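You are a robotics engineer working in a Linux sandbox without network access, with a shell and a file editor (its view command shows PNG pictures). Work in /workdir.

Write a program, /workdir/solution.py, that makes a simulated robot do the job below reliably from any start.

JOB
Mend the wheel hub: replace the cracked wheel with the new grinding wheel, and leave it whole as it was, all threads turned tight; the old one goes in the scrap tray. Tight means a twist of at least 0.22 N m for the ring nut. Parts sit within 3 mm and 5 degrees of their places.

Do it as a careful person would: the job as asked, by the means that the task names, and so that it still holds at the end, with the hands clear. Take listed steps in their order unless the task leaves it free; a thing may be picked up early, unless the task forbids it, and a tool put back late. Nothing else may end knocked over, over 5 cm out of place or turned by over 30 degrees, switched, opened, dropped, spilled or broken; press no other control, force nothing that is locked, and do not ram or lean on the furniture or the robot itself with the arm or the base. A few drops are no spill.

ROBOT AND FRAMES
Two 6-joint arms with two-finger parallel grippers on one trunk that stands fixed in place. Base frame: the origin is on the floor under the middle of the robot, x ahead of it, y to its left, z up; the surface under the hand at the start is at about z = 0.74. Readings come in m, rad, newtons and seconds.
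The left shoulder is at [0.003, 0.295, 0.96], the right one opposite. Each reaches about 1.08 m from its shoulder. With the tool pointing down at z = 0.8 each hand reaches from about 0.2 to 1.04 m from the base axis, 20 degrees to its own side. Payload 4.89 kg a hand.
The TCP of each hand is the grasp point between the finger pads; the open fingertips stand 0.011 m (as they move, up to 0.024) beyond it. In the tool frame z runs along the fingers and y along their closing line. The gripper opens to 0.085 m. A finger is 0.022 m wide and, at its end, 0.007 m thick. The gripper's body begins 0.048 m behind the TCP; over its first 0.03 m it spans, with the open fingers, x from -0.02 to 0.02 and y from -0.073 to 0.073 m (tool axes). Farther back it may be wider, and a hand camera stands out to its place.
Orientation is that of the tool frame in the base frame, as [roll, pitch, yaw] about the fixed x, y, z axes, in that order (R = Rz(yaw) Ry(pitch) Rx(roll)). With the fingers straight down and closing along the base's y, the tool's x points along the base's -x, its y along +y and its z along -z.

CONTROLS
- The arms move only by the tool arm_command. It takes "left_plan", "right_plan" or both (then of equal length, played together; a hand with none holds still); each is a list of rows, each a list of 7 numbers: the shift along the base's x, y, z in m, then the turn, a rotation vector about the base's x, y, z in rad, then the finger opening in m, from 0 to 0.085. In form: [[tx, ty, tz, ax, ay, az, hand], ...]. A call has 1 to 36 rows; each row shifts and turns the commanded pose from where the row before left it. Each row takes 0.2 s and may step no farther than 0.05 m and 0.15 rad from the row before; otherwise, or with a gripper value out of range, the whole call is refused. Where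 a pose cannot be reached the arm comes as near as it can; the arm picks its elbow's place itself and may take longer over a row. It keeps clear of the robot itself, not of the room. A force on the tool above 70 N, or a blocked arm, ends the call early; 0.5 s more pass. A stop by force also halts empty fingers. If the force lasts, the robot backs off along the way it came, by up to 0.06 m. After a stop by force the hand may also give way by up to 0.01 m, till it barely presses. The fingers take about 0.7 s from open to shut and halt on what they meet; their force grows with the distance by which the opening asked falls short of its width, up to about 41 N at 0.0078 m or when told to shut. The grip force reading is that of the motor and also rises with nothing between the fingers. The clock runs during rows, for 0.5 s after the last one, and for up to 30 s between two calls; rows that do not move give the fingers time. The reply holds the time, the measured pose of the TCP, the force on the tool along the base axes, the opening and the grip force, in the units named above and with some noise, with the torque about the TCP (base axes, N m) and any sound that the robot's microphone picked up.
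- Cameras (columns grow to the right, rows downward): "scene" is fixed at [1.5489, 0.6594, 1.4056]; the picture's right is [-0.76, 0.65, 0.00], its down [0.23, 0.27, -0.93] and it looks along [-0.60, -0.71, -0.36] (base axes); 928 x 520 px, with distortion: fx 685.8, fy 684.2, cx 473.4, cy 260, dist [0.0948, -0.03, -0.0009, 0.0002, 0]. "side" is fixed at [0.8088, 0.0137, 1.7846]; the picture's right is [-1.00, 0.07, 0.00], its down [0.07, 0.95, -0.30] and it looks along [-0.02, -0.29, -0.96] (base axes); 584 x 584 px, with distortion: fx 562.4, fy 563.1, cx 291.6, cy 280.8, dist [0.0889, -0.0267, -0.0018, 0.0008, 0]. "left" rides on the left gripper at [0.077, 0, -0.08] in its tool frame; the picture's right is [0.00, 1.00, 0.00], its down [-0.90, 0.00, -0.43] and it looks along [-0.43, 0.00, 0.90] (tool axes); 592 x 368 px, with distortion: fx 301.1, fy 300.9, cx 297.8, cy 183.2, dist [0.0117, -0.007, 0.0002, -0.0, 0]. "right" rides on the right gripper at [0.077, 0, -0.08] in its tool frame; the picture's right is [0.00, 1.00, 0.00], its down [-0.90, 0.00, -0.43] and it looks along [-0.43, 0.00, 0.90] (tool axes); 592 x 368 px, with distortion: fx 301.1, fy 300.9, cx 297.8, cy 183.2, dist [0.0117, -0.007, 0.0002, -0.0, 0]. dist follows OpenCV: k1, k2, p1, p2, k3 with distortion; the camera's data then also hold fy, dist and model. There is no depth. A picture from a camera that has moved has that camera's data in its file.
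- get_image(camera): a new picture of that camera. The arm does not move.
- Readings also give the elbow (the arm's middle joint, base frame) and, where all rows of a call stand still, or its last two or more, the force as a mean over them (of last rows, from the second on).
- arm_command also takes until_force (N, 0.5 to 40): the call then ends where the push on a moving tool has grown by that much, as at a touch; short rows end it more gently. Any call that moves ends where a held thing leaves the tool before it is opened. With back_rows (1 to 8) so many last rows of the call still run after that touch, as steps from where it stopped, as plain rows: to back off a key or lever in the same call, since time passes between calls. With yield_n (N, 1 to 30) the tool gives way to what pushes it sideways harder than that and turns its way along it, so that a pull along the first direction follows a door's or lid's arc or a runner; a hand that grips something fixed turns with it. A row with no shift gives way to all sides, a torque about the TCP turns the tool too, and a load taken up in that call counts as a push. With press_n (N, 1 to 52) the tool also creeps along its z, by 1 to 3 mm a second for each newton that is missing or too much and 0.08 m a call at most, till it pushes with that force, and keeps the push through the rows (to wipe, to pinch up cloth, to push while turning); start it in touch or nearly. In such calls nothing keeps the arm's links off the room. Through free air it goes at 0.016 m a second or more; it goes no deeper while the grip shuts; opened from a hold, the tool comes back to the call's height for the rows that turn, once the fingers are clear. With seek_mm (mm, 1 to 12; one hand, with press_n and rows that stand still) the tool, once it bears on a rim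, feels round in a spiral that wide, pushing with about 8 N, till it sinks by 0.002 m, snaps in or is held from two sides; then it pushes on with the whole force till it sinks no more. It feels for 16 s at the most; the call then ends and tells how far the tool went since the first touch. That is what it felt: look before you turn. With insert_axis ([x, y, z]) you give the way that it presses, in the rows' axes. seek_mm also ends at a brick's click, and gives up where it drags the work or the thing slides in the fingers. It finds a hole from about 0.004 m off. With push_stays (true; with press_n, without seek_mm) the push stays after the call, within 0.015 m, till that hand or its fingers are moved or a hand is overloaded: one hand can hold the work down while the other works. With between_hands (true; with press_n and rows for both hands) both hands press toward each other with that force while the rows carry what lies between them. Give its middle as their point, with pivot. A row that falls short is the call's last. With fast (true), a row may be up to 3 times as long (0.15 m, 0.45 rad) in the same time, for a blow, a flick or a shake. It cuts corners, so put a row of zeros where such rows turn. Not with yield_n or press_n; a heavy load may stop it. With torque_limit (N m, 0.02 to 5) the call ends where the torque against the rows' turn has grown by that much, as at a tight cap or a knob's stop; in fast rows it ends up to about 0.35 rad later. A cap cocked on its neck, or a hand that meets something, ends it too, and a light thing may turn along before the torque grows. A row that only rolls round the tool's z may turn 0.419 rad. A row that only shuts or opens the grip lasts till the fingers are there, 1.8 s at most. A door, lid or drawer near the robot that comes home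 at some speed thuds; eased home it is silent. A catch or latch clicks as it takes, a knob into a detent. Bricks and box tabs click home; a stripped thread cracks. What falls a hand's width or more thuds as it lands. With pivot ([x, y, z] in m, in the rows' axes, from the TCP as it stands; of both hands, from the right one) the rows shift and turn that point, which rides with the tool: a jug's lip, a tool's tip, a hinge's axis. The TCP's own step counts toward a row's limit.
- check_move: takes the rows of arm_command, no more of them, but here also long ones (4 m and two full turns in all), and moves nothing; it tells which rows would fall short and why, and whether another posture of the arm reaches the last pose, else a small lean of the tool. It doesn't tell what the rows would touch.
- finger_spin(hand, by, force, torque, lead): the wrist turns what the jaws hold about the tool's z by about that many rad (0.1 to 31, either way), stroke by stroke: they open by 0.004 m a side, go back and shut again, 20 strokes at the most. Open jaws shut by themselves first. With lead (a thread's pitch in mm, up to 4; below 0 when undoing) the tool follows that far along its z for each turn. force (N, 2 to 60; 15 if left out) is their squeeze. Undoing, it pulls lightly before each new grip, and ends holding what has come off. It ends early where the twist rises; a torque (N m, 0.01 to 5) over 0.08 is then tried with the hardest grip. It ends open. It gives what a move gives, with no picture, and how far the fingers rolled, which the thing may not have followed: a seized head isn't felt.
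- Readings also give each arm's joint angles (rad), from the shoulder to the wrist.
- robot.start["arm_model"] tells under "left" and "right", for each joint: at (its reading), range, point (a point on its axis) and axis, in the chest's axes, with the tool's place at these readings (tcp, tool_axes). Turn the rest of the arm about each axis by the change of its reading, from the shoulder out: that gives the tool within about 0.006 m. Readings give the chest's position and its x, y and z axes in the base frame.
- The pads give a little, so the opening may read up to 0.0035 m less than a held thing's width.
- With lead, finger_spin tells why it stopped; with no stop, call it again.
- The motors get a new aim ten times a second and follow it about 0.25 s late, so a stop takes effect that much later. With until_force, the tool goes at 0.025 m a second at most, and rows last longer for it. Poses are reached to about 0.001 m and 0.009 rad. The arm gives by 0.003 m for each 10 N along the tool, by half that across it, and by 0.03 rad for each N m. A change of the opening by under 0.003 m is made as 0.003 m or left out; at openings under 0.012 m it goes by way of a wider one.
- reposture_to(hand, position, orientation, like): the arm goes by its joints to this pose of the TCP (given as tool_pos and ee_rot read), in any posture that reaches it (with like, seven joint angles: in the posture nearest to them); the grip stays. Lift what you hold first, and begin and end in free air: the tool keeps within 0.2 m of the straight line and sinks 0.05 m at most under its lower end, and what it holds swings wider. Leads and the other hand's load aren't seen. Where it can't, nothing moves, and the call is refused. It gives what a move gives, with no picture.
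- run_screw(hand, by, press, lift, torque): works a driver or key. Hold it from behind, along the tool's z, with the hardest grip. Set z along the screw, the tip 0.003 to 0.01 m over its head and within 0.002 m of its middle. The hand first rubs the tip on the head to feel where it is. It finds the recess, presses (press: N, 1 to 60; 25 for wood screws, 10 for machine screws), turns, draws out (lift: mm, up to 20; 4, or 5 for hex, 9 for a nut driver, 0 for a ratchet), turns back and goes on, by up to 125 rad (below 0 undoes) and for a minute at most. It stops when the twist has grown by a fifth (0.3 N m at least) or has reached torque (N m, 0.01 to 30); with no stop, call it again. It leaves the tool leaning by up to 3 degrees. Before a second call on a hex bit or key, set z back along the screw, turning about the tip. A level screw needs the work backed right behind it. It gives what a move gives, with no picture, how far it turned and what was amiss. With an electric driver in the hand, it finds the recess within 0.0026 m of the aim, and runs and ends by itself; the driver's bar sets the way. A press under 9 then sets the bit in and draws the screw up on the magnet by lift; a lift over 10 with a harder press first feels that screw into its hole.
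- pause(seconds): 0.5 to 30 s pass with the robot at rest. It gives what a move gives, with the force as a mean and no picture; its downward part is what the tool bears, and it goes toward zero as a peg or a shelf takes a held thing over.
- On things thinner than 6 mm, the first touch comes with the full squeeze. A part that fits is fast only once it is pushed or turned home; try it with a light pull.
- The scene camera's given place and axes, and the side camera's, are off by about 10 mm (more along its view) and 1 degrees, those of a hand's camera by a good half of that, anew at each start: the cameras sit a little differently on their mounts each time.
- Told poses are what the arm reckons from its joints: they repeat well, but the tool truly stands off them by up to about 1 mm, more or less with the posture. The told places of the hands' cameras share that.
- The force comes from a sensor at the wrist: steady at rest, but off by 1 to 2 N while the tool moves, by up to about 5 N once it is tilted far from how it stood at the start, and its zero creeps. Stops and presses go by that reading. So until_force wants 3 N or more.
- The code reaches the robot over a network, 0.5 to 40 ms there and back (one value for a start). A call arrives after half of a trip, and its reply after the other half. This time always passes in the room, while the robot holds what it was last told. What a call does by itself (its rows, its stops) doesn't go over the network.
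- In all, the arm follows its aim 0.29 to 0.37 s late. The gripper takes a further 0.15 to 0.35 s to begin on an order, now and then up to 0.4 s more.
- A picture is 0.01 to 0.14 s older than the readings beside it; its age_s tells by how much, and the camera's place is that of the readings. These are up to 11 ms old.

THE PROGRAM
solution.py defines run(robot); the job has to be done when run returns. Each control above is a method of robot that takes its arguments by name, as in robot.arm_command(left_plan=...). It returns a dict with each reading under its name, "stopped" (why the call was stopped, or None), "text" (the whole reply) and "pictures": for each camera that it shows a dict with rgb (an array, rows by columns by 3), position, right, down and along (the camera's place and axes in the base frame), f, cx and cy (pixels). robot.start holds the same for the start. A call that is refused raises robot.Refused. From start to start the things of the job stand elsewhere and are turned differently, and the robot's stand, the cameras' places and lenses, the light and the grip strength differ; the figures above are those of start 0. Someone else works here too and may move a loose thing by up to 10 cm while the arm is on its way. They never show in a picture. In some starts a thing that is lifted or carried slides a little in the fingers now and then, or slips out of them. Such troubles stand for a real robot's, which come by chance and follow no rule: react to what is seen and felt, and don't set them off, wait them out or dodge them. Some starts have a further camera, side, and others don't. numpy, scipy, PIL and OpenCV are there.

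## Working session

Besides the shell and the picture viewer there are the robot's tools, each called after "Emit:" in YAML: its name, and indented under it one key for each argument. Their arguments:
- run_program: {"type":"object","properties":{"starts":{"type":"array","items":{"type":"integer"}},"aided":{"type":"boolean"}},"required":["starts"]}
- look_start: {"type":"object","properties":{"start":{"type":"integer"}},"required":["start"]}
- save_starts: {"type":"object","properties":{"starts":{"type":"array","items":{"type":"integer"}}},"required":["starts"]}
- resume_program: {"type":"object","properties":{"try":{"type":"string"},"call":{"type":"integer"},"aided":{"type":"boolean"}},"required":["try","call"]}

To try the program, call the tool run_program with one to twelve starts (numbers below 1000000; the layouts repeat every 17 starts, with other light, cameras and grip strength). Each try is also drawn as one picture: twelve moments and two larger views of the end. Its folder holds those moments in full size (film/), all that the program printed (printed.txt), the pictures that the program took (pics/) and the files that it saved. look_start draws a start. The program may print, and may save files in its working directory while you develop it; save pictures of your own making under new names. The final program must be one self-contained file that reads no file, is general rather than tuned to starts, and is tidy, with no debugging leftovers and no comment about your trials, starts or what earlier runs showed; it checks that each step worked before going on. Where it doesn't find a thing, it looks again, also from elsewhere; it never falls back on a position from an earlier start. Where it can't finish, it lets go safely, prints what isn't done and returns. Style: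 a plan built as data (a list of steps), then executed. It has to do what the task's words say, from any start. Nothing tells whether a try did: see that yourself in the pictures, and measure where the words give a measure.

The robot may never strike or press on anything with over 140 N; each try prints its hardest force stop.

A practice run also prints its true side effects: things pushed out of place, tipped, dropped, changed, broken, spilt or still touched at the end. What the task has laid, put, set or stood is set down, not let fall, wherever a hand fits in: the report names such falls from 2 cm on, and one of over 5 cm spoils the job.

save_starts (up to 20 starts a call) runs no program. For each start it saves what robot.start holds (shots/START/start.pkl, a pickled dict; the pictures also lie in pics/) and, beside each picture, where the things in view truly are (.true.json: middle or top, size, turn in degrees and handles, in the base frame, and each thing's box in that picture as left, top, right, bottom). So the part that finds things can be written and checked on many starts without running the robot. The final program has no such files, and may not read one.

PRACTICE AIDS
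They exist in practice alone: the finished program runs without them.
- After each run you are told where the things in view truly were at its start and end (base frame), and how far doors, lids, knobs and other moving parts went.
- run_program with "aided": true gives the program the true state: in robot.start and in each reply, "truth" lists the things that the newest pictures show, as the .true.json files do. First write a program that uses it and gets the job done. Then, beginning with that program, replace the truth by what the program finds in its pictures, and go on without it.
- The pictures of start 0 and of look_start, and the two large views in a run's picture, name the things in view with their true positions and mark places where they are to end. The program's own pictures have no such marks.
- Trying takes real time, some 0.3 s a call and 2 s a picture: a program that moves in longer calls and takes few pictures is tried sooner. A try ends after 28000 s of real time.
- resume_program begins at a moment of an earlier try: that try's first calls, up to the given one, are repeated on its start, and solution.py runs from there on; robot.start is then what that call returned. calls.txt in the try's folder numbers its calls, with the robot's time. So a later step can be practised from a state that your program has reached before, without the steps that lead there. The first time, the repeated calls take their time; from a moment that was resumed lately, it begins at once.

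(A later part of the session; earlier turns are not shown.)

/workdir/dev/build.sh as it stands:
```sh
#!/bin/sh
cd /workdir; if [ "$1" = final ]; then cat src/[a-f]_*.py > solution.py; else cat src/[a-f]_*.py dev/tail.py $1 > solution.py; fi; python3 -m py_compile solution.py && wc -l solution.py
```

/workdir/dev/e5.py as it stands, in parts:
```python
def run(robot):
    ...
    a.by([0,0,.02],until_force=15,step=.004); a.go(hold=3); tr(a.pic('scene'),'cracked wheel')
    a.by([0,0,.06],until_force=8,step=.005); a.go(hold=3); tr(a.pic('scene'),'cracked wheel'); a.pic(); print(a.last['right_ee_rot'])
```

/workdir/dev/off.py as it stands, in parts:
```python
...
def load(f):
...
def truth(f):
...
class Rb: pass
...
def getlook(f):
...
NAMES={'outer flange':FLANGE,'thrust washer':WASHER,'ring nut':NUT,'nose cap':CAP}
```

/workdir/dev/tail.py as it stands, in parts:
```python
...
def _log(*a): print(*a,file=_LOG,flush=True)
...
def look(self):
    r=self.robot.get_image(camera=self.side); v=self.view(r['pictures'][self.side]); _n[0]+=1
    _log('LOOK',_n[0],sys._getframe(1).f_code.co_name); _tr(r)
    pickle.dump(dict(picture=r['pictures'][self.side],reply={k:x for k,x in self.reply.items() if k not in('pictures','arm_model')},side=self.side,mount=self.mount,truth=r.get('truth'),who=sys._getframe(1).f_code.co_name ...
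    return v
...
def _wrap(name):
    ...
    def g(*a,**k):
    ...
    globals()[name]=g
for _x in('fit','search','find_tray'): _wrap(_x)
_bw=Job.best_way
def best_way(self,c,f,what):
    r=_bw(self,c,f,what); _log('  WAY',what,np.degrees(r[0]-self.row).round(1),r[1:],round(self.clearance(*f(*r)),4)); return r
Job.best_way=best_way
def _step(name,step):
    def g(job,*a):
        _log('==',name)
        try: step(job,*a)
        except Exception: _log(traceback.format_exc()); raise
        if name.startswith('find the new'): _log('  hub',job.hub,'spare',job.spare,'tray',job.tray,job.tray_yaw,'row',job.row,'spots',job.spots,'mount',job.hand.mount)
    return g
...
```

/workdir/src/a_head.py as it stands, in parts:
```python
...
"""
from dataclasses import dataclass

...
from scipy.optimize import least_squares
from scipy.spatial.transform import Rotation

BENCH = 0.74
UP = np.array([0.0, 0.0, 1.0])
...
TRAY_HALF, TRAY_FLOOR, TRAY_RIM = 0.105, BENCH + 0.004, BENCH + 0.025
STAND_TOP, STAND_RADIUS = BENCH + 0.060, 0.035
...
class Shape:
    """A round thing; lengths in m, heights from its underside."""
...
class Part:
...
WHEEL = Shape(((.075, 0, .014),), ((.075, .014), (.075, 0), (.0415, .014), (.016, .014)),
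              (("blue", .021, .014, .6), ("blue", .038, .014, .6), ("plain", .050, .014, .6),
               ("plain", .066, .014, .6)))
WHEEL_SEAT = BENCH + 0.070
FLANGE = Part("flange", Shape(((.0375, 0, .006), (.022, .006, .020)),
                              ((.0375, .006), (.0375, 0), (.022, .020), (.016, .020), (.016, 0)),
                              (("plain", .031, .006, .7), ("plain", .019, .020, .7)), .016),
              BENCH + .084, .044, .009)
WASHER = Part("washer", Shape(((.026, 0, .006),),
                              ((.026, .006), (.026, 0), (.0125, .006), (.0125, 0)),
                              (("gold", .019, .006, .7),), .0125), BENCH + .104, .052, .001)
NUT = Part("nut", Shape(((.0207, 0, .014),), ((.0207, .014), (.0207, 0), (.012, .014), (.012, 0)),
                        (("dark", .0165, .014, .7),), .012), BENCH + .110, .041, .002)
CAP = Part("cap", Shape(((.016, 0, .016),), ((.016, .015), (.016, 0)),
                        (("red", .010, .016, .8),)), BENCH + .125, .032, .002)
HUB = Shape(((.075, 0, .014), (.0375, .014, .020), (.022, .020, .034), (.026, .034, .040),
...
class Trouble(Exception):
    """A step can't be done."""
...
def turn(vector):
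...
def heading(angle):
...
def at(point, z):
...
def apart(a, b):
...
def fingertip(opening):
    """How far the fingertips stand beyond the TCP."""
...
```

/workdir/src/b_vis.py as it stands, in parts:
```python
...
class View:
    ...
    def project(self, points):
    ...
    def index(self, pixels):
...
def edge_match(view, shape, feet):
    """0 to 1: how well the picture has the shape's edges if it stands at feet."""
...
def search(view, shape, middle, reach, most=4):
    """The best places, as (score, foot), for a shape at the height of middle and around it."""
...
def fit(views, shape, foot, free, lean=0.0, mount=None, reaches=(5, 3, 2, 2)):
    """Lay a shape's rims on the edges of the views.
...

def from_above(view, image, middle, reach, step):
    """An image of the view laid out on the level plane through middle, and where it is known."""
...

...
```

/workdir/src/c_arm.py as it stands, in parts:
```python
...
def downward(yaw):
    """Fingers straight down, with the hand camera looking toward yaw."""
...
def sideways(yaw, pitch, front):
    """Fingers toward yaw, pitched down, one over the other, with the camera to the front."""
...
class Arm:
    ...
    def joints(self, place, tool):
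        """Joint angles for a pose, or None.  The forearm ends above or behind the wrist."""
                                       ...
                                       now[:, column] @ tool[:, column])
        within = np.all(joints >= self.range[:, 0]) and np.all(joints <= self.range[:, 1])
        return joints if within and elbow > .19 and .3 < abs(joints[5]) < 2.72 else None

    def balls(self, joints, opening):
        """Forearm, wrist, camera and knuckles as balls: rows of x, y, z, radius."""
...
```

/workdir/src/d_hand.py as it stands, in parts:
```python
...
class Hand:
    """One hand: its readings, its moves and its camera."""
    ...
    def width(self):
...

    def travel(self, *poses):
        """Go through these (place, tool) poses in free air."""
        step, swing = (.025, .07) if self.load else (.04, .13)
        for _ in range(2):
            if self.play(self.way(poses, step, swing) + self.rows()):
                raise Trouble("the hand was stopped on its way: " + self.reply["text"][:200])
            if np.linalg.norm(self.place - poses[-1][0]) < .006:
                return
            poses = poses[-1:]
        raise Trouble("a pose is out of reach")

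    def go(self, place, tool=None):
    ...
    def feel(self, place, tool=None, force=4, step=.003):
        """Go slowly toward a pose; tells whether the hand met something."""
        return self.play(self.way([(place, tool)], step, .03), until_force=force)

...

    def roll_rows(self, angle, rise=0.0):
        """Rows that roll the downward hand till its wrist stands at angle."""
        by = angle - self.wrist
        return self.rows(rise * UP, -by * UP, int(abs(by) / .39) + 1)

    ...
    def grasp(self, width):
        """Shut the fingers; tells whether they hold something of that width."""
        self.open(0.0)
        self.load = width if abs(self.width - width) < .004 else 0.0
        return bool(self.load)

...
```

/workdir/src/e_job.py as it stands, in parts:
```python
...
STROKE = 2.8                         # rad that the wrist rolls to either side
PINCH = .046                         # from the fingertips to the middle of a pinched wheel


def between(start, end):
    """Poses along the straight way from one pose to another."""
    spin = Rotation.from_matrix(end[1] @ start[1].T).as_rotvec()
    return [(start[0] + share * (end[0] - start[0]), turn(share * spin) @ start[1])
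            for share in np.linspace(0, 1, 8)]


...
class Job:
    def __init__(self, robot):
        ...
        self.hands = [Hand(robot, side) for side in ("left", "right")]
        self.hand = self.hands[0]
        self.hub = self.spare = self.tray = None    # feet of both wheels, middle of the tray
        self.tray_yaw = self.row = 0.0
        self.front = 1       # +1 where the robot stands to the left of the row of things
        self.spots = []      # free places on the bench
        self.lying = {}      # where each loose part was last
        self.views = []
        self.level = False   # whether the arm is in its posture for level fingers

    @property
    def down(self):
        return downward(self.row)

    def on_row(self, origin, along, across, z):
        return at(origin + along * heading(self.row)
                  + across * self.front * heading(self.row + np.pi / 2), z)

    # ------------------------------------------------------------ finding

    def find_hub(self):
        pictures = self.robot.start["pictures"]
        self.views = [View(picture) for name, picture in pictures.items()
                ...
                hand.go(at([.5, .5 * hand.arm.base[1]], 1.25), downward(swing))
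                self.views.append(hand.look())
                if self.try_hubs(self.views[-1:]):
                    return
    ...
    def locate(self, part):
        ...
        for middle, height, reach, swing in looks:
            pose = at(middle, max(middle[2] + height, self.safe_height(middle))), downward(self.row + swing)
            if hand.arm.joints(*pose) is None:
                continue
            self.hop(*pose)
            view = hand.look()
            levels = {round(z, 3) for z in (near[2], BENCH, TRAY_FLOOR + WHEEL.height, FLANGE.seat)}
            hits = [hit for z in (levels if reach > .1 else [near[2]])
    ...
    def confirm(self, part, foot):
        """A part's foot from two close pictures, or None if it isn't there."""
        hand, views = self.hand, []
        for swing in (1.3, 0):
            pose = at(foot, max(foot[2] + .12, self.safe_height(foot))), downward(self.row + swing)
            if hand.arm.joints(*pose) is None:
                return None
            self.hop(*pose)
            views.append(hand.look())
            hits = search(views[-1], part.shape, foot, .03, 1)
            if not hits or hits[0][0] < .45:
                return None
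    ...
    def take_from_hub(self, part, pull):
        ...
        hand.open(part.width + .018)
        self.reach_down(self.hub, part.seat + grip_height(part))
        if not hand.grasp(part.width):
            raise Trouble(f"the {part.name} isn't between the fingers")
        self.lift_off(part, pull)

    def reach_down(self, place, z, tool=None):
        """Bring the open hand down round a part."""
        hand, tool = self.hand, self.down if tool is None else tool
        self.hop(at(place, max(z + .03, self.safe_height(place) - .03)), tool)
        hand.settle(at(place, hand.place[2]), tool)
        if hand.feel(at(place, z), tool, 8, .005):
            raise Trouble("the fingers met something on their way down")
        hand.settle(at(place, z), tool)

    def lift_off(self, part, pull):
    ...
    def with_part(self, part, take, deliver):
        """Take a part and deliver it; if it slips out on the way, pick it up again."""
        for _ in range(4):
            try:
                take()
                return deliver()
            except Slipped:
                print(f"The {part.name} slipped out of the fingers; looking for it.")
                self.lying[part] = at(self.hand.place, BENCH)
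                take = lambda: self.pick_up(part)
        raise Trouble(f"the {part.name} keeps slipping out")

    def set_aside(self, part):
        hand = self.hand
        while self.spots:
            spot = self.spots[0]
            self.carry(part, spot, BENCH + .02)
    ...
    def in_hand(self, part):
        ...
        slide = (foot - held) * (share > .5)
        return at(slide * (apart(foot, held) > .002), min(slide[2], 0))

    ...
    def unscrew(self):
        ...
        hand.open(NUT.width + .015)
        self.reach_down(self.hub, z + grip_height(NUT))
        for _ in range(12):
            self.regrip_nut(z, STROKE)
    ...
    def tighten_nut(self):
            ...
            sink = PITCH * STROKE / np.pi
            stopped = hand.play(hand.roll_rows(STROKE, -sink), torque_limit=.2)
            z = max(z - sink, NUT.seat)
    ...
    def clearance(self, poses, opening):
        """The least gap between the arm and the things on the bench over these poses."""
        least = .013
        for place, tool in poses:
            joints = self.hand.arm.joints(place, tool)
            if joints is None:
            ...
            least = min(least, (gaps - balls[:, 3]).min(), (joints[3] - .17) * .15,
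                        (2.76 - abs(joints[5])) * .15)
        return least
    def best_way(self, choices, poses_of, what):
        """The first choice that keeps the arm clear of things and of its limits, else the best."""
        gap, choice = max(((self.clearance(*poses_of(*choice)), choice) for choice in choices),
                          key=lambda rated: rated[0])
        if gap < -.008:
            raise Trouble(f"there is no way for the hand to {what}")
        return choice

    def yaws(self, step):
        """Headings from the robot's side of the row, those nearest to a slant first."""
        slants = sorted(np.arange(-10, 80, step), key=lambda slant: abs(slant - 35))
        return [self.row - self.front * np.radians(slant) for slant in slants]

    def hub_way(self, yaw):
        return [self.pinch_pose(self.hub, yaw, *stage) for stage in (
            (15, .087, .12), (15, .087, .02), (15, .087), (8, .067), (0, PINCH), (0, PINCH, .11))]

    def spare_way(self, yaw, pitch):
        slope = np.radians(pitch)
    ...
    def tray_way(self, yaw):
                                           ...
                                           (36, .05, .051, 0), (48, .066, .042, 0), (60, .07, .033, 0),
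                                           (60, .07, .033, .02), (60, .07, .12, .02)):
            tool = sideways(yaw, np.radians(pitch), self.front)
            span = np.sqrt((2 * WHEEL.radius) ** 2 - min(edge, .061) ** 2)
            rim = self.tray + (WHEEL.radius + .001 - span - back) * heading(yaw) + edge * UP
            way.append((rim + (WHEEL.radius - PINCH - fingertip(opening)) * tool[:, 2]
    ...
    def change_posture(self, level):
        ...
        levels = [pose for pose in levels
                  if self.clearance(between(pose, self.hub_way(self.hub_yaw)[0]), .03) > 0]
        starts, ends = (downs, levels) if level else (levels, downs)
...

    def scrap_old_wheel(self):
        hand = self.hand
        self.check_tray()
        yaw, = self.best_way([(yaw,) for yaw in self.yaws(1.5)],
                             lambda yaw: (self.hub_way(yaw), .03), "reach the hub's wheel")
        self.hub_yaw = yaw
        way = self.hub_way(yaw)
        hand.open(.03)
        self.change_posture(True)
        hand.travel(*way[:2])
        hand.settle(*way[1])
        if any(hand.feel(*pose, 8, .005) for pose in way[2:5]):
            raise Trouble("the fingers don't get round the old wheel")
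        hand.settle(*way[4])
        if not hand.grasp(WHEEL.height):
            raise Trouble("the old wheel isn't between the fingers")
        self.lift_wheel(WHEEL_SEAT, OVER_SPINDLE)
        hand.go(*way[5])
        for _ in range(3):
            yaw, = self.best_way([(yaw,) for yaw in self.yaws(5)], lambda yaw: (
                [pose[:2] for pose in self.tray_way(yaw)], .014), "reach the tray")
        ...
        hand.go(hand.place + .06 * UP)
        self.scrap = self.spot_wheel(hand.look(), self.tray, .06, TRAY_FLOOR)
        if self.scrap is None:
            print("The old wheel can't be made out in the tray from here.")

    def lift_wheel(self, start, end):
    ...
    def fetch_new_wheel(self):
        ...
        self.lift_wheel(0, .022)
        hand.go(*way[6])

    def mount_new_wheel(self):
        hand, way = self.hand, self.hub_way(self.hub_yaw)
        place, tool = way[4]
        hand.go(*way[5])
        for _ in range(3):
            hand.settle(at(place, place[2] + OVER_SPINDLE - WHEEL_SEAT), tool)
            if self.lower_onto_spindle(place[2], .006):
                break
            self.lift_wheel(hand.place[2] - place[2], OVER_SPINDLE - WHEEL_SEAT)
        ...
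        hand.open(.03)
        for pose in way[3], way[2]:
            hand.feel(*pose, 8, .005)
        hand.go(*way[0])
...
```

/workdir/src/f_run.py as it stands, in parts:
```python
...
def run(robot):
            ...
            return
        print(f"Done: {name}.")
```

```bash
cd /workdir && grep -c "out of reach" runs/02[012]_*/log.txt; awk '/== tighten/,/== push the cap/' runs/022_start11/log.txt | tail -14 | cut -c1-200;  awk '/== tighten/,/== push the cap/' runs/022_start7/log.txt | tail -16 | cut -c1-200
```

```text
runs/020_start13/log.txt:0
runs/021_start1/log.txt:0
runs/021_start10/log.txt:0
runs/021_start14/log.txt:0
runs/021_start3/log.txt:0
runs/022_start0/log.txt:0
runs/022_start11/log.txt:0
runs/022_start12/log.txt:10
runs/022_start15/log.txt:0
runs/022_start16/log.txt:6
runs/022_start2/log.txt:9
runs/022_start4/log.txt:0
runs/022_start5/log.txt:0
runs/022_start6/log.txt:0
runs/022_start7/log.txt:0
runs/022_start8/log.txt:0
runs/022_start9/log.txt:0
549.0 open<regrip_nut<tighten_nut        p=[ 0.8502 -0.2899  0.8748] F=[3.4, 2.2, -0.1] Tz=0.01 w=0.0411   
550.5 tighten_nut<g<run                  p=[ 0.8503 -0.29    0.8742] F=[0.4, 0.5, -0.1] Tz=-0.37 w=0.0408 STOP {'torque_limit': 0.2} ['stopped in row 5 (right hand): the torque grew by the amount aske
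552.1 regrip_nut<snug<tighten_nut        p=[ 0.8503 -0.2899  0.8742] F=[0.7, 0.2, 0.1] Tz=-0.02 w=0.0556   
553.2 travel<go<settle                   p=[ 0.8503 -0.2902  0.8753] F=[0.9, 0.1, -0.2] Tz=-0.03 w=0.0556   
554.2 travel<go<settle                   p=[ 0.8495 -0.2893  0.8742] F=[0.8, 0.1, -0.3] Tz=-0.02 w=0.0556   
555.2 travel<go<settle                   p=[ 0.8493 -0.2908  0.8742] F=[0.8, 0.1, 0.0] Tz=0.0 w=0.0556   
557.1 open<regrip_nut<snug               p=[ 0.8495 -0.2908  0.8745] F=[0.7, 0.1, 0.0] Tz=-0.01 w=0.0408   
558.6 snug<tighten_nut<g                 p=[ 0.8494 -0.2908  0.8745] F=[0.7, 0.6, -0.3] Tz=0.38 w=0.0408   
560.0 snug<tighten_nut<g                 p=[ 0.8496 -0.2906  0.8745] F=[0.9, 0.3, -0.1] Tz=0.79 w=0.0411   
561.9 tighten_nut<g<run                  p=[ 0.8496 -0.2907  0.8745] F=[0.4, 0.2, 0.0] Tz=-0.02 w=0.0564   
562.9 travel<go<hop                      p=[ 0.85   -0.289   0.9126] F=[0.9, 0.6, -0.4] Tz=-0.01 w=0.0564   
564.2 open<push_home<tighten_nut         p=[ 0.85   -0.2891  0.9126] F=[0.8, 0.7, -0.4] Tz=-0.02 w=0.0317   
566.5 feel<feel_to<push_home             p=[ 0.85   -0.2891  0.888 ] F=[0.7, 0.5, 0.9] Tz=0.01 w=0.0317 STOP {'until_force': 4} 
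== push the cap on
557.9 open<regrip_nut<snug               p=[ 0.8503 -0.29    0.8744] F=[-0.3, -0.6, 0.0] Tz=-0.03 w=0.0413   
559.4 snug<tighten_nut<g                 p=[ 0.8503 -0.29    0.8744] F=[0.0, 0.0, 0.3] Tz=0.11 w=0.0408   
560.9 snug<tighten_nut<g                 p=[ 0.8503 -0.29    0.8744] F=[-0.1, -0.8, -0.6] Tz=0.13 w=0.0408   
562.4 snug<tighten_nut<g                 p=[ 0.8504 -0.29    0.8744] F=[0.0, -0.2, -0.2] Tz=0.16 w=0.0408   
563.9 snug<tighten_nut<g                 p=[ 0.8504 -0.29    0.8744] F=[-0.7, -0.1, 0.0] Tz=0.21 w=0.0408   
565.4 snug<tighten_nut<g                 p=[ 0.8504 -0.29    0.8744] F=[-0.4, 0.4, -1.0] Tz=0.23 w=0.0408   
566.8 snug<tighten_nut<g                 p=[ 0.8504 -0.2899  0.8744] F=[-0.2, 0.1, -0.1] Tz=0.27 w=0.0408   
568.3 snug<tighten_nut<g                 p=[ 0.8505 -0.2899  0.8743] F=[0.2, 0.4, -0.3] Tz=0.3 w=0.0408   
569.9 snug<tighten_nut<g                 p=[ 0.8505 -0.2899  0.8743] F=[-0.2, -0.7, -0.5] Tz=0.3 w=0.0408   
571.3 snug<tighten_nut<g                 p=[ 0.8505 -0.2899  0.8743] F=[-0.4, -0.4, 0.1] Tz=0.37 w=0.0408   
572.9 snug<tighten_nut<g                 p=[ 0.8506 -0.2899  0.8743] F=[-0.9, -0.5, 0.2] Tz=0.39 w=0.0405   
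574.5 tighten_nut<g<run                  p=[ 0.8497 -0.2906  0.8745] F=[-0.4, 0.4, -0.4] Tz=0.01 w=0.0559   
575.6 travel<go<hop                      p=[ 0.8505 -0.2896  0.912 ] F=[-0.4, 0.0, -0.8] Tz=0.0 w=0.0559   
576.9 open<push_home<tighten_nut         p=[ 0.8505 -0.2896  0.9121] F=[-0.5, 0.2, -1.4] Tz=-0.01 w=0.0308   
579.3 feel<feel_to<push_home             p=[ 0.8506 -0.2898  0.8885] F=[-1.0, 0.4, 0.9] Tz=0.02 w=0.0308 STOP {'until_force': 4} 
== push the cap on
```

```bash
cd /workdir/dev && cat > t7.py <<'E'
from off import *
r=Rb(); r.start=_st=pickle.load(open('/workdir/shots/10/start.pkl','rb'))
j=Job(r); j.hub=np.array([.85,-.19,WHEEL_SEAT]); j.spare=j.hub+[.24,.01,-.01]; j.tray=at(j.hub-[.25,0,0],TRAY_FLOOR); j.hand=h=j.hands[1]
for stages in ([(15,.087),(8,.067),(0,.046)],[(15,.087),(13,.064),(0,.046)],[(15,.087),(14,.060),(0,.046)],[(15,.087),(15,.062),(9,.049),(0,.046)],[(16,.087),(14,.058),(8,.046),(0,.046)]):
    out=[]
    for sl in range(28,40,2):
        yaw=-np.radians(sl); P=[j.pinch_pose(j.hub,yaw,*s) for s in stages]; g=[];J=[]
        for a,b in zip(P,P[1:]):
            for place,tool in between(a,b):
                q=h.arm.joints(place,tool); balls=h.arm.balls(q,.03); g.append((j.gap_to_tray(balls[:,:3])-balls[:,3]).min()); J.append(abs(q[5]))
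        out.append(f'{sl}:{min(g)*1e3:.1f}/{max(J):.2f}')
    print(stages,*out)
E
sed -i 's/.3 < abs(joints\[5\]) < 2.72/.3 < abs(joints[5]) < 2.72/' ../src/c_arm.py; python3 t7.py
```

```text
[(15, 0.087), (8, 0.067), (0, 0.046)] 28:-6.2/2.49 30:-5.6/2.54 32:-4.1/2.58 34:-2.9/2.62 36:-1.5/2.67 38:0.4/2.71
[(15, 0.087), (13, 0.064), (0, 0.046)] 28:-3.8/2.48 30:-2.1/2.53 32:-0.4/2.57 34:1.2/2.62 36:3.4/2.66 38:5.5/2.70
[(15, 0.087), (14, 0.06), (0, 0.046)] 28:-2.4/2.48 30:-0.7/2.53 32:1.3/2.57 34:3.0/2.62 36:5.2/2.66 38:7.7/2.70
[(15, 0.087), (15, 0.062), (9, 0.049), (0, 0.046)] 28:0.4/2.48 30:2.2/2.53 32:4.3/2.57 34:6.4/2.61 36:8.1/2.66 38:10.0/2.70
[(16, 0.087), (14, 0.058), (8, 0.046), (0, 0.046)] 28:2.0/2.48 30:3.9/2.53 32:5.4/2.57 34:7.1/2.61 36:8.8/2.66 38:10.7/2.70
```

```bash
cd /workdir && cp -r src /workdir/dev/src_v1 && python3 - <<'E'
import re
def sub(f,a,b,n=1):
    s=open(f).read(); assert s.count(a)>=1,(f,a); assert n!=1 or s.count(a)==1,(f,a,s.count(a)); open(f,'w').write(s.replace(a,b))
A,B,C,D,J,R=[f'src/{x}.py' for x in 'a_head b_vis c_arm d_hand e_job f_run'.split()]
# shapes
sub(A,'''WASHER = Part("washer", Shape(((.026, 0, .006),),
                              ((.026, .006), (.026, 0), (.0125, .006), (.0125, 0)),
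                              (("gold", .019, .006, .7),), .0125), BENCH + .104, .052, .001)
NUT = Part("nut", Shape(((.0207, 0, .014),), ((.0207, .014), (.0207, 0), (.012, .014), (.012, 0)),
                        (("dark", .0165, .014, .7),), .012), BENCH + .110, .041, .002)
CAP = Part("cap", Shape(((.016, 0, .016),), ((.016, .015), (.016, 0)),
                        (("red", .010, .016, .8),)), BENCH + .125, .032, .002)''',
'''WASHER = Part("washer", Shape(((.0255, 0, .006),),
                              ((.0255, .0057), (.0255, .0003), (.0128, .0053), (.0128, .0007)),
                              (("gold", .019, .006, .7),), .0128), BENCH + .104, .052, .001)
NUT = Part("nut", Shape(((.0207, 0, .014),),
                        ((.0207, .014), (.0207, .0005), (.0125, .014), (.0125, .001)),
                        (("dark", .0165, .014, .7),), .0125), BENCH + .110, .041, .002)
CAP = Part("cap", Shape(((.016, 0, .0145), (.0145, .0145, .0165)),
                        ((.0145, .0165), (.016, .0142), (.016, 0)),
                        (("red", .010, .016, .8),)), BENCH + .125, .032, .002)''')
sub(C,'''        within = np.all(joints >= self.range[:, 0]) and np.all(joints <= self.range[:, 1])
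        return joints if within and elbow > .19 and .3 < abs(joints[5]) < 2.72 else None''',
'''        within = np.all(joints >= self.range[:, 0]) and np.all(joints <= self.range[:, 1])
        return joints if within and .19 < elbow < 2.76 and .3 < abs(joints[5]) < 2.69 else None''')
sub(D,'''    def travel(self, *poses):
        """Go through these (place, tool) poses in free air."""
        step, swing = (.025, .07) if self.load else (.04, .13)
        for _ in range(2):
            if self.play(self.way(poses, step, swing) + self.rows()):
                raise Trouble("the hand was stopped on its way: " + self.reply["text"][:200])
            if np.linalg.norm(self.place - poses[-1][0]) < .006:
                return
            poses = poses[-1:]
        raise Trouble("a pose is out of reach")
''','''    def reaches(self, *poses):
        """Whether the arm gets through these (place, tool) poses from where it stands."""
        reply = self.robot.check_move(**{f"{self.side}_plan": self.way(poses, 1.0, 3.2)})
        return "every row is in reach" in reply["text"]

    def checked_way(self, poses, step, swing):
        rows = self.way(poses, step, swing)
        if len(rows) > 1 and not self.reaches(*poses):
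            raise Trouble("a pose is out of reach")
        return rows

    def travel(self, *poses):
        """Go through these poses in free air."""
        step, swing = (.025, .07) if self.load else (.04, .13)
        for way in poses, poses[-1:]:
            if self.play(self.checked_way(way, step, swing) + self.rows()):
                raise Trouble("the hand was stopped on its way")
            if np.linalg.norm(self.place - poses[-1][0]) < .006:
                return
        raise Trouble("the hand doesn't get to its pose")
''')
sub(D,'return self.play(self.way([(place, tool)], step, .03), until_force=force)','return self.play(self.checked_way([(place, tool)], step, .03), until_force=force)')
sub(D,'''    def roll_rows(self, angle, rise=0.0):''','''    def roll_rows(self, angle, rise=0.0, step=.39):''')
sub(D,'int(abs(by) / .39) + 1','int(abs(by) / step) + 1')
sub(D,'''        """Shut the fingers; tells whether they hold something of that width."""
        self.open(0.0)
        self.load = width if abs(self.width - width) < .004 else 0.0
        return bool(self.load)''','''        """Close on something of that width; tells whether it is held.

        Empty fingers stop short, since their tips reach farther down as they shut.
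        """
        self.open(width - .008)
        if abs(self.width - width) < .004:
            self.opening, self.load = 0.0, width
        return bool(self.load)''')
E
cd dev && cat > t6.py <<'E'
from off import *
R={}
for f in sorted(sum([glob.glob(f'/workdir/runs/{r}*/look*.pkl') for r in sys.argv[1:]],[])):
    d=pickle.load(open(f,'rb'))
    if d['who']!='in_hand': continue
    h,v,T,d=getlook(f)
    n=max((n for n in NAMES if n in T),key=lambda n:T[n]['centre'][2]); p=NAMES[n]
    exp=h.place-UP*grip_height(p); tru=np.array(T[n]['centre'])-UP*p.shape.height/2-exp
    feet = np.array([exp + x * h.tool[:, 0] - z * UP for x in np.arange(-.008, .0081, .0005) for z in np.arange(-.002, .014, .0005)])
    scores = edge_match(v, p.shape, feet) - 5 * np.linalg.norm((feet - exp)[:, :2], axis=1)
    f1,_,_,sh=fit([v],p.shape,feet[scores.argmax()],(.002,.002,.002),reaches=(3,2))
    e=(f1-exp)@h.tool*[-1,1,-1]; t=tru@h.tool*[-1,1,-1]
    R.setdefault(p.name,[]).append(np.r_[e-t,sh,t])
    if abs(t).max()>.002 or abs(e).max()>.002: print(f[14:26],p.name,'truth',(t*1e3).round(1),T[n].get('tilt'),'fit',(e*1e3).round(1),round(sh,2))
for k,v in R.items():
    v=np.array(v); print(k,len(v),'err mean',(v[:,:3].mean(0)*1e3).round(1),'sd',(v[:,:3].std(0)*1e3).round(1),'share',v[:,3].mean().round(2),v[:,3].min().round(2),'truth mean',(v[:,4:].mean(0)*1e3).round(1),(v[:,4:].std(0)*1e3).round(1))
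E
python3 t6.py 020 021 022
```

```text
021_start1/l cap truth [-0.  -0.5  0.6] 1 fit [ 2.1 -0.1 -0.6] 0.95
021_start3/l cap truth [-0.8  0.4  0.5] 0 fit [ 2.1  0.  -0.8] 0.96
022_start11/ cap truth [ 0.3 -0.4  0.7] 1 fit [ 2.2  0.2 -1.3] 0.94
022_start7/l cap truth [ 0.5 -0.1 -0.1] 1 fit [ 2.3 -0.2 -1.3] 0.96
flange 14 err mean [0.9 0.3 1. ] sd [0.5 0.5 0.4] share 0.67 0.58 truth mean [-0.6  0.  -0.1] [0.4 0.4 0.6]
washer 13 err mean [ 0.3 -0.   1. ] sd [0.4 0.5 0.4] share 0.87 0.81 truth mean [-0.1  0.2 -0.4] [0.5 0.5 0.5]
nut 13 err mean [0.3 0.3 0.9] sd [0.4 0.6 0.4] share 0.97 0.95 truth mean [-0.4 -0.1 -0.3] [0.6 0.6 0.5]
cap 13 err mean [ 1.7 -0.  -1. ] sd [0.5 0.5 0.4] share 0.96 0.9 truth mean [-0.1  0.  -0.2] [0.5 0.5 0.6]
```

```bash
cd /workdir && python3 - <<'E'
f='src/a_head.py'; s=open(f).read()
s=s.replace('''Shape(((.016, 0, .0145), (.0145, .0145, .0165)),
                        ((.0145, .0165), (.016, .0142), (.016, 0)),''','''Shape(((.0157, 0, .014), (.014, .014, .016)),
                        ((.014, .016), (.0157, .014), (.0157, .0003)),''')
open(f,'w').write(s)
E
cd dev; python3 t6.py 020 021 022 | tail -4
```

```text
flange 14 err mean [0.9 0.3 1. ] sd [0.5 0.5 0.4] share 0.67 0.58 truth mean [-0.6  0.  -0.1] [0.4 0.4 0.6]
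washer 13 err mean [ 0.3 -0.   1. ] sd [0.4 0.5 0.4] share 0.87 0.81 truth mean [-0.1  0.2 -0.4] [0.5 0.5 0.5]
nut 13 err mean [0.3 0.3 0.9] sd [0.4 0.6 0.4] share 0.97 0.95 truth mean [-0.4 -0.1 -0.3] [0.6 0.6 0.5]
cap 13 err mean [-0.4  0.   1.8] sd [0.5 0.6 0.4] share 0.96 0.91 truth mean [-0.1  0.   0.1] [0.5 0.5 0.6]
```

```bash
cd /workdir && python3 - <<'E'
def sub(f,a,b,n=1):
    s=open(f).read(); assert s.count(a)==1,(f,a,s.count(a)); open(f,'w').write(s.replace(a,b))
A,B,C,D,J,R=[f'src/{x}.py' for x in 'a_head b_vis c_arm d_hand e_job f_run'.split()]
sub(A,'''Shape(((.0157, 0, .014), (.014, .014, .016)),
                        ((.014, .016), (.0157, .014), (.0157, .0003)),''','''Shape(((.0158, 0, .014), (.0142, .014, .016)),
                        ((.0142, .016), (.0158, .014), (.0158, .0003)),''')
sub(B,'''def from_above(view,''','''def edge_on(view, radius, middle):
    """The middle of a level disc that is seen edge on, from the ends of its rim; or None."""
    toward = middle - view.place
    reach = np.hypot(*toward[:2])
    ends = []
    for side in (-1, 1):
        angles = np.arctan2(toward[1], toward[0]) + side * (np.arcsin(radius / reach)
                                                            + np.arange(-.11, .11, .001))
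        arc = at(view.place, middle[2]) + reach * np.c_[np.cos(angles), np.sin(angles), 0 * angles]
        pixels = view.project(arc + np.linspace(-.003, .003, 7)[:, None, None] * UP)
        normals = np.gradient(pixels, axis=1)
        normals /= np.linalg.norm(normals, axis=-1, keepdims=True)
        slope = view.slope(pixels, normals).mean(0)
        peaks = find_peaks(slope, prominence=max(2 * view.grain, .15 * slope.max()))[0]
        if not len(peaks):
            return None
        ends.append(angles[peaks[0]])
    reach = radius / np.sin((ends[1] - ends[0]) / 2)
    return at(view.place + reach * heading(np.mean(ends)), middle[2])


def from_above(view,''')
sub(A,'from scipy.spatial','from scipy.signal import find_peaks\nfrom scipy.spatial')
E
cd dev; cat > t10.py <<'E'
from off import *
h,v,T,d=getlook('/workdir/runs/022_start6/look11.pkl')
h.reply={'right_tool_pos': [0.7507, -0.2887, 0.9021], 'right_ee_rot': [1.573, 0.002, 0.773],'right_width': 0.014}
v=h.view(load('/workdir/runs/024_start6/pics/198_right.png'))
m=h.place+(fingertip(.014)+PINCH)*h.tool[:,2]
print(m,edge_on(v,.075,m),v.grain)
E
python3 t10.py
```

```text
[ 0.7999 -0.3392  0.9019] [ 0.8047 -0.3458  0.9019] 0.004897179452702403
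```

```bash
cd /workdir/dev; cat >> t10.py <<'E'
def prof(view,middle,radius=.075):
    toward = middle - view.place; reach = np.hypot(*toward[:2]); out=[]
    for side in (-1, 1):
        off=np.arange(-.06, .0601, .004)
        angles = np.arctan2(toward[1], toward[0]) + side * (np.arcsin(radius / reach)+ off)
        arc = at(view.place, middle[2]) + reach * np.c_[np.cos(angles), np.sin(angles), 0 * angles]
        pixels = view.project(arc + np.linspace(-.003, .003, 7)[:, None, None] * UP)
        normals = np.gradient(pixels, axis=1); normals /= np.linalg.norm(normals, axis=-1, keepdims=True)
        print(side,pixels[3,15].round(1),(view.slope(pixels, normals).mean(0)*1e3).round().astype(int))
        print('    ',view.soft[view.index(pixels[3])][:,1].round().astype(int))
prof(v,np.array([.803,-.343,.902]))
E
python3 t10.py
```

```text
[ 0.7999 -0.3392  0.9019] [ 0.8047 -0.3458  0.9019] 0.004897179452702403
-1 [296.6 320.5] [17 13  5  7 10  5  7 19 19 15 13 24 38 28 18 52 79 61 43 36 10 19 16 23  8  7  6  7  8  6  4]
     [ 77  79  80  81  83  83  83  84  86  89  90  92  95 102 103 108 115 126 145 150 156 157 158 158 159 158 158 158 158 158 158]
1 [298.5  49.4] [ 4  4  5  7  6  4  6  6  5  2  4 11 15 14 15  8 24 34 11  2  1  2  3  2  1  2  2  1  3  2  2]
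     [135 136 135 133 133 133 132 132 131 132 131 130 128 126 124 121 122 126 131 131 131 131 131 131 132 132 131 131 131 130 130]
```

```bash
cd /workdir && python3 - <<'E'
def sub(f,a,b,n=1):
    s=open(f).read(); assert s.count(a)==1,(f,a,s.count(a)); open(f,'w').write(s.replace(a,b))
A,B,C,D,J,R=[f'src/{x}.py' for x in 'a_head b_vis c_arm d_hand e_job f_run'.split()]
sub(B,'''        ends.append(angles[peaks[0]])
''','''        ends.append(angles[max(peaks[peaks < peaks[0] + 45], key=lambda peak: slope[peak])])
''')
# ---- job
sub(J,'''        self.hub = self.spare = self.tray = None    # feet of both wheels, middle of the tray
        self.tray_yaw = self.row = 0.0
        self.front = 1       # +1 where the robot stands to the left of the row of things
        self.spots = []      # free places on the bench
        self.lying = {}      # where each loose part was last
        self.views = []
        self.level = False   # whether the arm is in its posture for level fingers
''','''        self.hub = self.spare = self.tray = None    # feet of both wheels, middle of the tray
        self.tray_yaw = 0.0
        self.row = 0.0       # heading from the tray over the hub to the new wheel
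        self.front = 1       # +1 where the robot stands to the left of that row
        self.spots = {}      # each small part's place on the bench
        self.lying = {}      # where each loose part was last
        self.views = []
        self.level = False   # whether the arm is in its posture for level fingers
        self.hub_yaw = 0.0   # heading of the level fingers at the hub
        self.thread_top = self.nut_height = NUT.seat    # heights of the nut's underside
''')
sub(J,'''        self.spots = []
        for point in points:
            if all(apart(point, spot) > .088 for spot in self.spots) and len(self.spots) < 4:
                if self.hand.arm.joints(at(point, .9), self.down) is not None:
                    self.spots.append(point)
        return len(self.spots) == 4
''','''        spots = []
        for point in points:
            if len(spots) < 4 and all(apart(point, spot) > .088 for spot in spots):
                if self.hand.arm.joints(point, self.down) is not None:
                    spots.append(point)
        self.spots = dict(zip((CAP, NUT, WASHER, FLANGE), spots))
        return len(spots) == 4

    def look_down(self, point, height, swing=0.0):
        """A picture from that high over a point, or as little higher as the arm needs; or None."""
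        for z in max(point[2] + height, self.safe_height(point)) + np.arange(0, .13, .03):
            pose = at(point, z), downward(self.row + swing)
            if self.hand.arm.joints(*pose) is not None:
                self.hop(*pose)
                return self.hand.look()
        return None
''')
sub(J,'''            pose = at(middle, max(middle[2] + height, self.safe_height(middle))), downward(self.row + swing)
            if hand.arm.joints(*pose) is None:
                continue
            self.hop(*pose)
            view = hand.look()
''','''            view = self.look_down(middle, height, swing)
            if view is None:
                continue
''')
sub(J,'''        hand, views = self.hand, []
        for swing in (1.3, 0):
            pose = at(foot, max(foot[2] + .12, self.safe_height(foot))), downward(self.row + swing)
            if hand.arm.joints(*pose) is None:
                return None
            self.hop(*pose)
            views.append(hand.look())
            hits = search(views[-1], part.shape, foot, .03, 1)
''','''        views = []
        for swing in (1.3, 0):
            views.append(self.look_down(foot, .12, swing))
            hits = views[-1] and search(views[-1], part.shape, foot, .03, 1)
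''')
sub(J,'''        hand = self.hand
        while self.spots:
            spot = self.spots[0]
            self.carry(part, spot, BENCH + .02)
            touched = hand.feel_to(BENCH - .006 + grip_height(part), 3, .002)
            self.spots.pop(0)
            if touched:
                self.lying[part] = at(hand.place, BENCH)
                return hand.open(part.width + .018)
        raise Trouble(f"there is no place to set the {part.name} down")
''','''        self.carry(part, self.spots[part], BENCH + .02)
        self.set_down(part)

    def set_down(self, part):
        """Lower a part that hangs over its spot till it bears on the bench."""
        if not self.hand.feel_to(BENCH - .006 + grip_height(part), 3, .002):
            raise Trouble(f"the bench isn't under the {part.name}")
        self.lying[part] = self.spots[part]
        self.hand.open(part.width + .018)
''')
sub(J,'''        for _ in range(4):
            foot = self.lying[part] = self.locate(part)
            hand.open(part.width + .018)
            try:
                self.reach_down(foot, foot[2] + grip_height(part), self.roomiest(part, foot))
            except Trouble:
                continue
            if hand.grasp(part.width):
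                del self.lying[part]
                if apart(foot, self.hub) < .03:
                    self.lift_off(part, 30)
                return
        raise Trouble(f"the {part.name} can't be picked up")
''','''        for _ in range(6):
            foot = self.lying[part] = self.locate(part)
            hand.open(part.width + .018)
            if hand.arm.joints(foot + .01 * UP, self.down) is None:
                self.draw_out(part, foot)
            elif (self.reach_down(foot + grip_height(part) * UP, self.roomiest(part, foot))
                  and hand.grasp(part.width)):
                del self.lying[part]
                if apart(foot, self.hub) < .03:
                    self.lift_off(part, 30)
                return
        raise Trouble(f"the {part.name} can't be picked up")

    def draw_out(self, part, foot):
        """Bring a part back to its spot from too near the shoulder, with a leaning hand."""
        hand, spot = self.hand, self.spots[part]
        yaw = np.arctan2(*(foot - hand.arm.base)[1::-1])
        for lean in np.arange(.05, .36, .03):
            tool = turn(lean * heading(yaw + np.pi / 2)) @ downward(yaw)
            grip = (part.tips + .011 * lean) * UP - fingertip(part.width) * tool[:, 2]
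            if hand.arm.joints(foot + grip - .01 * UP, tool) is not None:
                break
        else:
            raise Trouble(f"the {part.name} lies out of reach")
        if self.reach_down(foot + grip, tool) and hand.grasp(part.width):
            hand.travel((foot + grip + .03 * UP, None), (spot + grip + .03 * UP, None))
            self.set_down(part)
''')
sub(J,'''        self.reach_down(self.hub, part.seat + grip_height(part))
        if not hand.grasp(part.width):
''','''        if not (self.reach_down(at(self.hub, part.seat + grip_height(part)), self.down)
                and hand.grasp(part.width)):
''')
sub(J,'''    def reach_down(self, place, z, tool=None):
        """Bring the open hand down round a part."""
        hand, tool = self.hand, self.down if tool is None else tool
        self.hop(at(place, max(z + .03, self.safe_height(place) - .03)), tool)
        hand.settle(at(place, hand.place[2]), tool)
        if hand.feel(at(place, z), tool, 8, .005):
            raise Trouble("the fingers met something on their way down")
        hand.settle(at(place, z), tool)
''','''    def reach_down(self, place, tool):
        """Bring the open hand down round a part; tells whether the way was free."""
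        hand = self.hand
        self.hop(at(place, max(place[2] + .03, self.safe_height(place) - .03)), tool)
        hand.settle(at(place, hand.place[2]), tool)
        if hand.feel(place, tool, 8, .005):
            return False
        hand.settle(place, tool)
        return True
''')
sub(J,'''        self.reach_down(self.hub, z + grip_height(NUT))
''','''        if not self.reach_down(at(self.hub, z + grip_height(NUT)), self.down):
            raise Trouble("the fingers don't get round the nut")
''')
sub(J,'(apart(foot, held) > .002)','(apart(foot, held) > .0025)')
sub(J,'hand.play(hand.roll_rows(STROKE, -sink), torque_limit=.2)','hand.play(hand.roll_rows(STROKE, -sink, .16), torque_limit=.2)')
sub(J,'''        least = .013
        for place, tool in poses:
''','''        least = ROOM
        for place, tool in poses:
''')
sub(J,'(2.76 - abs(joints[5])) * .15)','(2.69 - abs(joints[5])) * .1)')
sub(J,'''        """The first choice that keeps the arm clear of things and of its limits, else the best."""
        gap, choice = max(((self.clearance(*poses_of(*choice)), choice) for choice in choices),
                          key=lambda rated: rated[0])
        if gap < -.008:
            raise Trouble(f"there is no way for the hand to {what}")
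        return choice
''','''        """The first choice that keeps the arm clear of things and of its limits, else the best."""
        def works(choice):
            return not self.level or self.hand.reaches(*poses_of(*choice)[0])

        tight = []
        for choice in choices:
            poses, opening = poses_of(*choice)
            gap = self.clearance(between(poses, 2), opening)
            if gap >= ROOM and works(choice):
                return choice
            if -.008 < gap < ROOM:
                tight.append((gap, choice))
        for _, choice in sorted(tight, reverse=True):
            if works(choice):
                return choice
        raise Trouble(f"there is no way for the hand to {what}")
''')
sub(J,'''def between(start, end):
    """Poses along the straight way from one pose to another."""
    spin = Rotation.from_matrix(end[1] @ start[1].T).as_rotvec()
    return [(start[0] + share * (end[0] - start[0]), turn(share * spin) @ start[1])
            for share in np.linspace(0, 1, 8)]
''','''def between(poses, count):
    """These poses, with each straight way from one to the next cut in that many pieces."""
    way = poses[:1]
    for (place, tool), (next_place, next_tool) in zip(poses, poses[1:]):
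        spin = Rotation.from_matrix(next_tool @ tool.T).as_rotvec()
        way += [(place + share * (next_place - place), turn(share * spin) @ tool)
                for share in np.arange(1, count + 1) / count]
    return way
''')
sub(J,'''PINCH = .046  ''','''ROOM = .012                          # between the arm and things, where it can be had
PINCH = .046  ''')
sub(J,'between(pose, self.hub_way(self.hub_yaw)[0])','between([pose, self.hub_way(self.hub_yaw)[0]], 7)')
sub(J,'''            (15, .087, .12), (15, .087, .02), (15, .087), (8, .067), (0, PINCH), (0, PINCH, .11))]''',
'''            (15, .087, .12), (15, .087, .02), (15, .087), (15, .062), (9, .049), (0, PINCH),
            (0, PINCH, .10))]''')
sub(J,'''        yaw, = self.best_way([(yaw,) for yaw in self.yaws(1.5)],
                             lambda yaw: (self.hub_way(yaw), .03), "reach the hub's wheel")
        self.hub_yaw = yaw
        way = self.hub_way(yaw)
        hand.open(.03)
        self.change_posture(True)
        hand.travel(*way[:2])
        hand.settle(*way[1])
        if any(hand.feel(*pose, 8, .005) for pose in way[2:5]):
            raise Trouble("the fingers don't get round the old wheel")
        hand.settle(*way[4])
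''','''        self.plan_hub_way()
        hand.open(.03)
        self.change_posture(True)
        way = self.plan_hub_way()
        hand.travel(*way[:2])
        hand.settle(*way[1])
        if any(hand.feel(*pose, 8, .005) for pose in way[2:6]):
            raise Trouble("the fingers don't get round the old wheel")
        hand.settle(*way[5])
''')
sub(J,'''        hand.go(*way[5])
        for _ in range(3):
            yaw, = self.best_way([(yaw,) for yaw in self.yaws(5)]''','''        hand.go(*way[6])
        for _ in range(3):
            yaw, = self.best_way([(yaw,) for yaw in self.yaws(5)]''')
sub(J,'''    def scrap_old_wheel(self):''','''    def plan_hub_way(self):
        self.hub_yaw, = self.best_way([(yaw,) for yaw in self.yaws(1.5)],
                                      lambda yaw: (self.hub_way(yaw), .03), "reach the hub's wheel")
        return self.hub_way(self.hub_yaw)

    def scrap_old_wheel(self):''')
sub(J,'''        self.scrap = self.spot_wheel(hand.look(), self.tray, .06, TRAY_FLOOR)
        if self.scrap is None:
            print("The old wheel can't be made out in the tray from here.")
''','''        hand.look()
''')
sub(J,'(60, .07, .033, .02), (60, .07, .12, .02))','(60, .07, .033, .016), (60, .07, .12, .016))')
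sub(J,'(WHEEL.radius + .001 - span - back)','(WHEEL.radius - .005 - span - back)')
sub(J,'''        place, tool = way[4]
        hand.go(*way[5])
        for _ in range(3):
            hand.settle(at(place, place[2] + OVER_SPINDLE - WHEEL_SEAT), tool)
            if self.lower_onto_spindle(place[2], .006):
''','''        place, tool = way[5]
        hand.go(*way[6])
        for _ in range(3):
            over = place + (OVER_SPINDLE - WHEEL_SEAT) * UP
            hand.settle(over - self.wheel_in_hand(), tool)
            if self.lower_onto_spindle(place[2], .012):
''')
sub(J,'''        for pose in way[3], way[2]:
''','''        for pose in way[4], way[3], way[2]:
''')
sub(J,'''    def mount_new_wheel(self):''','''    def wheel_in_hand(self):
        """How far the wheel has slid in the pinch, as the hand camera sees it."""
        hand = self.hand
        held = hand.place + (fingertip(WHEEL.height) + PINCH) * hand.tool[:, 2]
        middle = edge_on(hand.look(), WHEEL.radius, held)
        return middle - held if middle is not None and .003 < apart(middle, held) < .014 else 0 * held

    def mount_new_wheel(self):''')
sub(J,'''        hand = self.hand
        try:
            if hand.load:
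                hand.feel_to(BENCH, 4, .005)
        except Slipped:
            pass
        hand.open(min(hand.width + .018, .085))
        if self.level:
            hand.feel(hand.place - .04 * hand.tool[:, 2], None, 10, .005)
        hand.feel_to(max(hand.place[2], 1.0), 15, .01)
''','''        hand = self.hand
        failures = Trouble, self.robot.Refused
        with suppress(*failures):
            while hand.load and hand.place[2] > BENCH and not hand.feel_to(hand.place[2] - .02):
                pass
        with suppress(*failures):
            hand.open(min(hand.load + .014, .085) if hand.load else max(hand.width, .014))
        with suppress(*failures):
            hand.feel(hand.place - .04 * hand.tool[:, 2], None, 6, .005)
        with suppress(*failures):
            hand.feel_to(max(hand.place[2], 1.0), 6, .005)
''')
sub(A,'from dataclasses','from contextlib import suppress\nfrom dataclasses')
sub(R,'''        print(f"Done: {name}.")''','''    print("The new wheel is on, the hub is whole and tight, and the old wheel is in the tray.")''')
T='dev/tail.py'
sub(T,"for _x in('fit','search','find_tray'): _wrap(_x)","""for _x in('fit','search','find_tray'): _wrap(_x)
_wih=Job.wheel_in_hand
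def wheel_in_hand(self):
    r=_wih(self); _log('  WHEEL SLIDE',r); return r
Job.wheel_in_hand=wheel_in_hand
_reaches=Hand.reaches
def reaches(self,*p):
    r=_reaches(self,*p)
    if not r: _log('  NOREACH',sys._getframe(1).f_code.co_name,[q[0] for q in p])
    return r
Hand.reaches=reaches""")
sub(T,"round(self.clearance(*f(*r)),4)","round(self.clearance(between(f(*r)[0],2),f(*r)[1]),4)")
sub(T,"'spots',job.spots","'spots',list(job.spots.values())")
sub(T,"'LOOK',_n[0],sys._getframe(1).f_code.co_name)","'LOOK',_n[0],sys._getframe(1).f_code.co_name,sys._getframe(2).f_code.co_name)")
E
cd dev; python3 t10.py | head -1; cat > t5.py <<'E'
from off import *
seen=set()
for s in range(17):
    r=Rb(); r.start=pickle.load(open(f'/workdir/shots/{s}/start.pkl','rb')); T={k:v for f in glob.glob(f'/workdir/shots/{s}/pics/*.true.json') for k,v in truth(f).items()}
    j=Job(r); j.hub=at(T['nose cap']['centre'],WHEEL_SEAT)
    if tuple(j.hub) in seen: continue
    seen.add(tuple(j.hub))
    j.spare=at(T['grinding wheel']['centre'],STAND_TOP); yw=np.radians(T['nose cap']['yaw']+180); j.tray=at(j.hub-.25*heading(yw),TRAY_FLOOR); j.tray_yaw=yw
    j.row=np.arctan2(*(j.spare-j.tray)[1::-1]); j.front=-np.sign(j.hub@heading(j.row+np.pi/2)); j.hand=min(j.hands,key=lambda h:apart(h.arm.base,j.hub)); h=j.hand
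    t0=time.time(); out=[]; ch=[]
    for c,f in (([(y,) for y in j.yaws(1.5)],lambda y:(j.hub_way(y),.03)),([(y,) for y in j.yaws(5)],lambda y:([p[:2] for p in j.tray_way(y)],.014)),([(y,p) for p in(8,10,12) for y in j.yaws(2)],lambda *c:(j.spare_way(*c),.035))):
        b=j.best_way(c,f,''); P,o=f(*b); g=j.clearance(between(P,2),o); out.append(f'{np.degrees(b[0]-j.row):.0f} {b[1:]} {g*1e3:.1f} j5={max(abs(h.arm.joints(*p)[5]) for p in P):.2f}'); ch.append(P)
    H,Tw,Sw=ch; lev=(j.on_row(j.hub,-.1,0,1.05),sideways(j.row,.2,j.front))
    legs=[(lev,H[0]),(H[6],Tw[0]),((Tw[-1][0]+.06*UP,Tw[-1][1]),Sw[0]),(Sw[5],Sw[6]),(Sw[6],H[6]),(H[0],lev)]
    print(s,h.side,j.hub[:2],out,[round(1e3*j.clearance(between(list(l),12),.03)) for l in legs],round(time.time()-t0,1))
E
python3 t5.py
```

```text
[ 0.7999 -0.3392  0.9019] [ 0.8025 -0.3408  0.9019] 0.004897179452702403
0 right [ 0.85 -0.29] ['-40 () 10.2 j5=2.56', '-35 () 12.0 j5=2.46', '-28 (8,) 12.0 j5=2.32'] [12, 12, 12, 12, 12, 12] 1.1
1 right [ 0.85 -0.24] ['-38 () 8.5 j5=2.60', '-35 () 12.0 j5=2.54', '-24 (8,) 5.3 j5=2.28'] [10, 8, 12, 6, 9, 10] 2.3
2 right [ 0.8  -0.24] ['-36 () 8.2 j5=2.60', '-30 () 12.0 j5=2.50', '-32 (8,) 12.0 j5=2.50'] [10, 9, 12, 12, 9, 10] 1.0
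3 left [0.806 0.255] ['-42 () 12.0 j5=1.75', '-35 () 12.0 j5=2.33', '-34 (8,) 12.0 j5=1.67'] [-1000, 12, 12, 12, 12, -1000] 0.4
6 right [ 0.8  -0.34] ['-41 () 11.9 j5=2.54', '-35 () 12.0 j5=2.40', '-34 (8,) 12.0 j5=2.41'] [12, 12, 12, 12, 12, 12] 1.1
10 right [ 0.85 -0.19] ['-35 () 6.6 j5=2.61', '-30 () 12.0 j5=2.53', '-16 (12,) -1.2 j5=2.14'] [10, 8, 12, 6, 8, 10] 2.0
12 right [ 0.8  -0.29] ['-40 () 9.9 j5=2.59', '-35 () 12.0 j5=2.50', '-34 (8,) 12.0 j5=2.48'] [11, 10, 12, 12, 10, 11] 1.0
14 left [0.771 0.29 ] ['-42 () 12.0 j5=1.68', '-35 () 12.0 j5=2.32', '-34 (8,) 12.0 j5=1.58'] [-1000, 12, 12, 12, 12, -1000] 0.4
```

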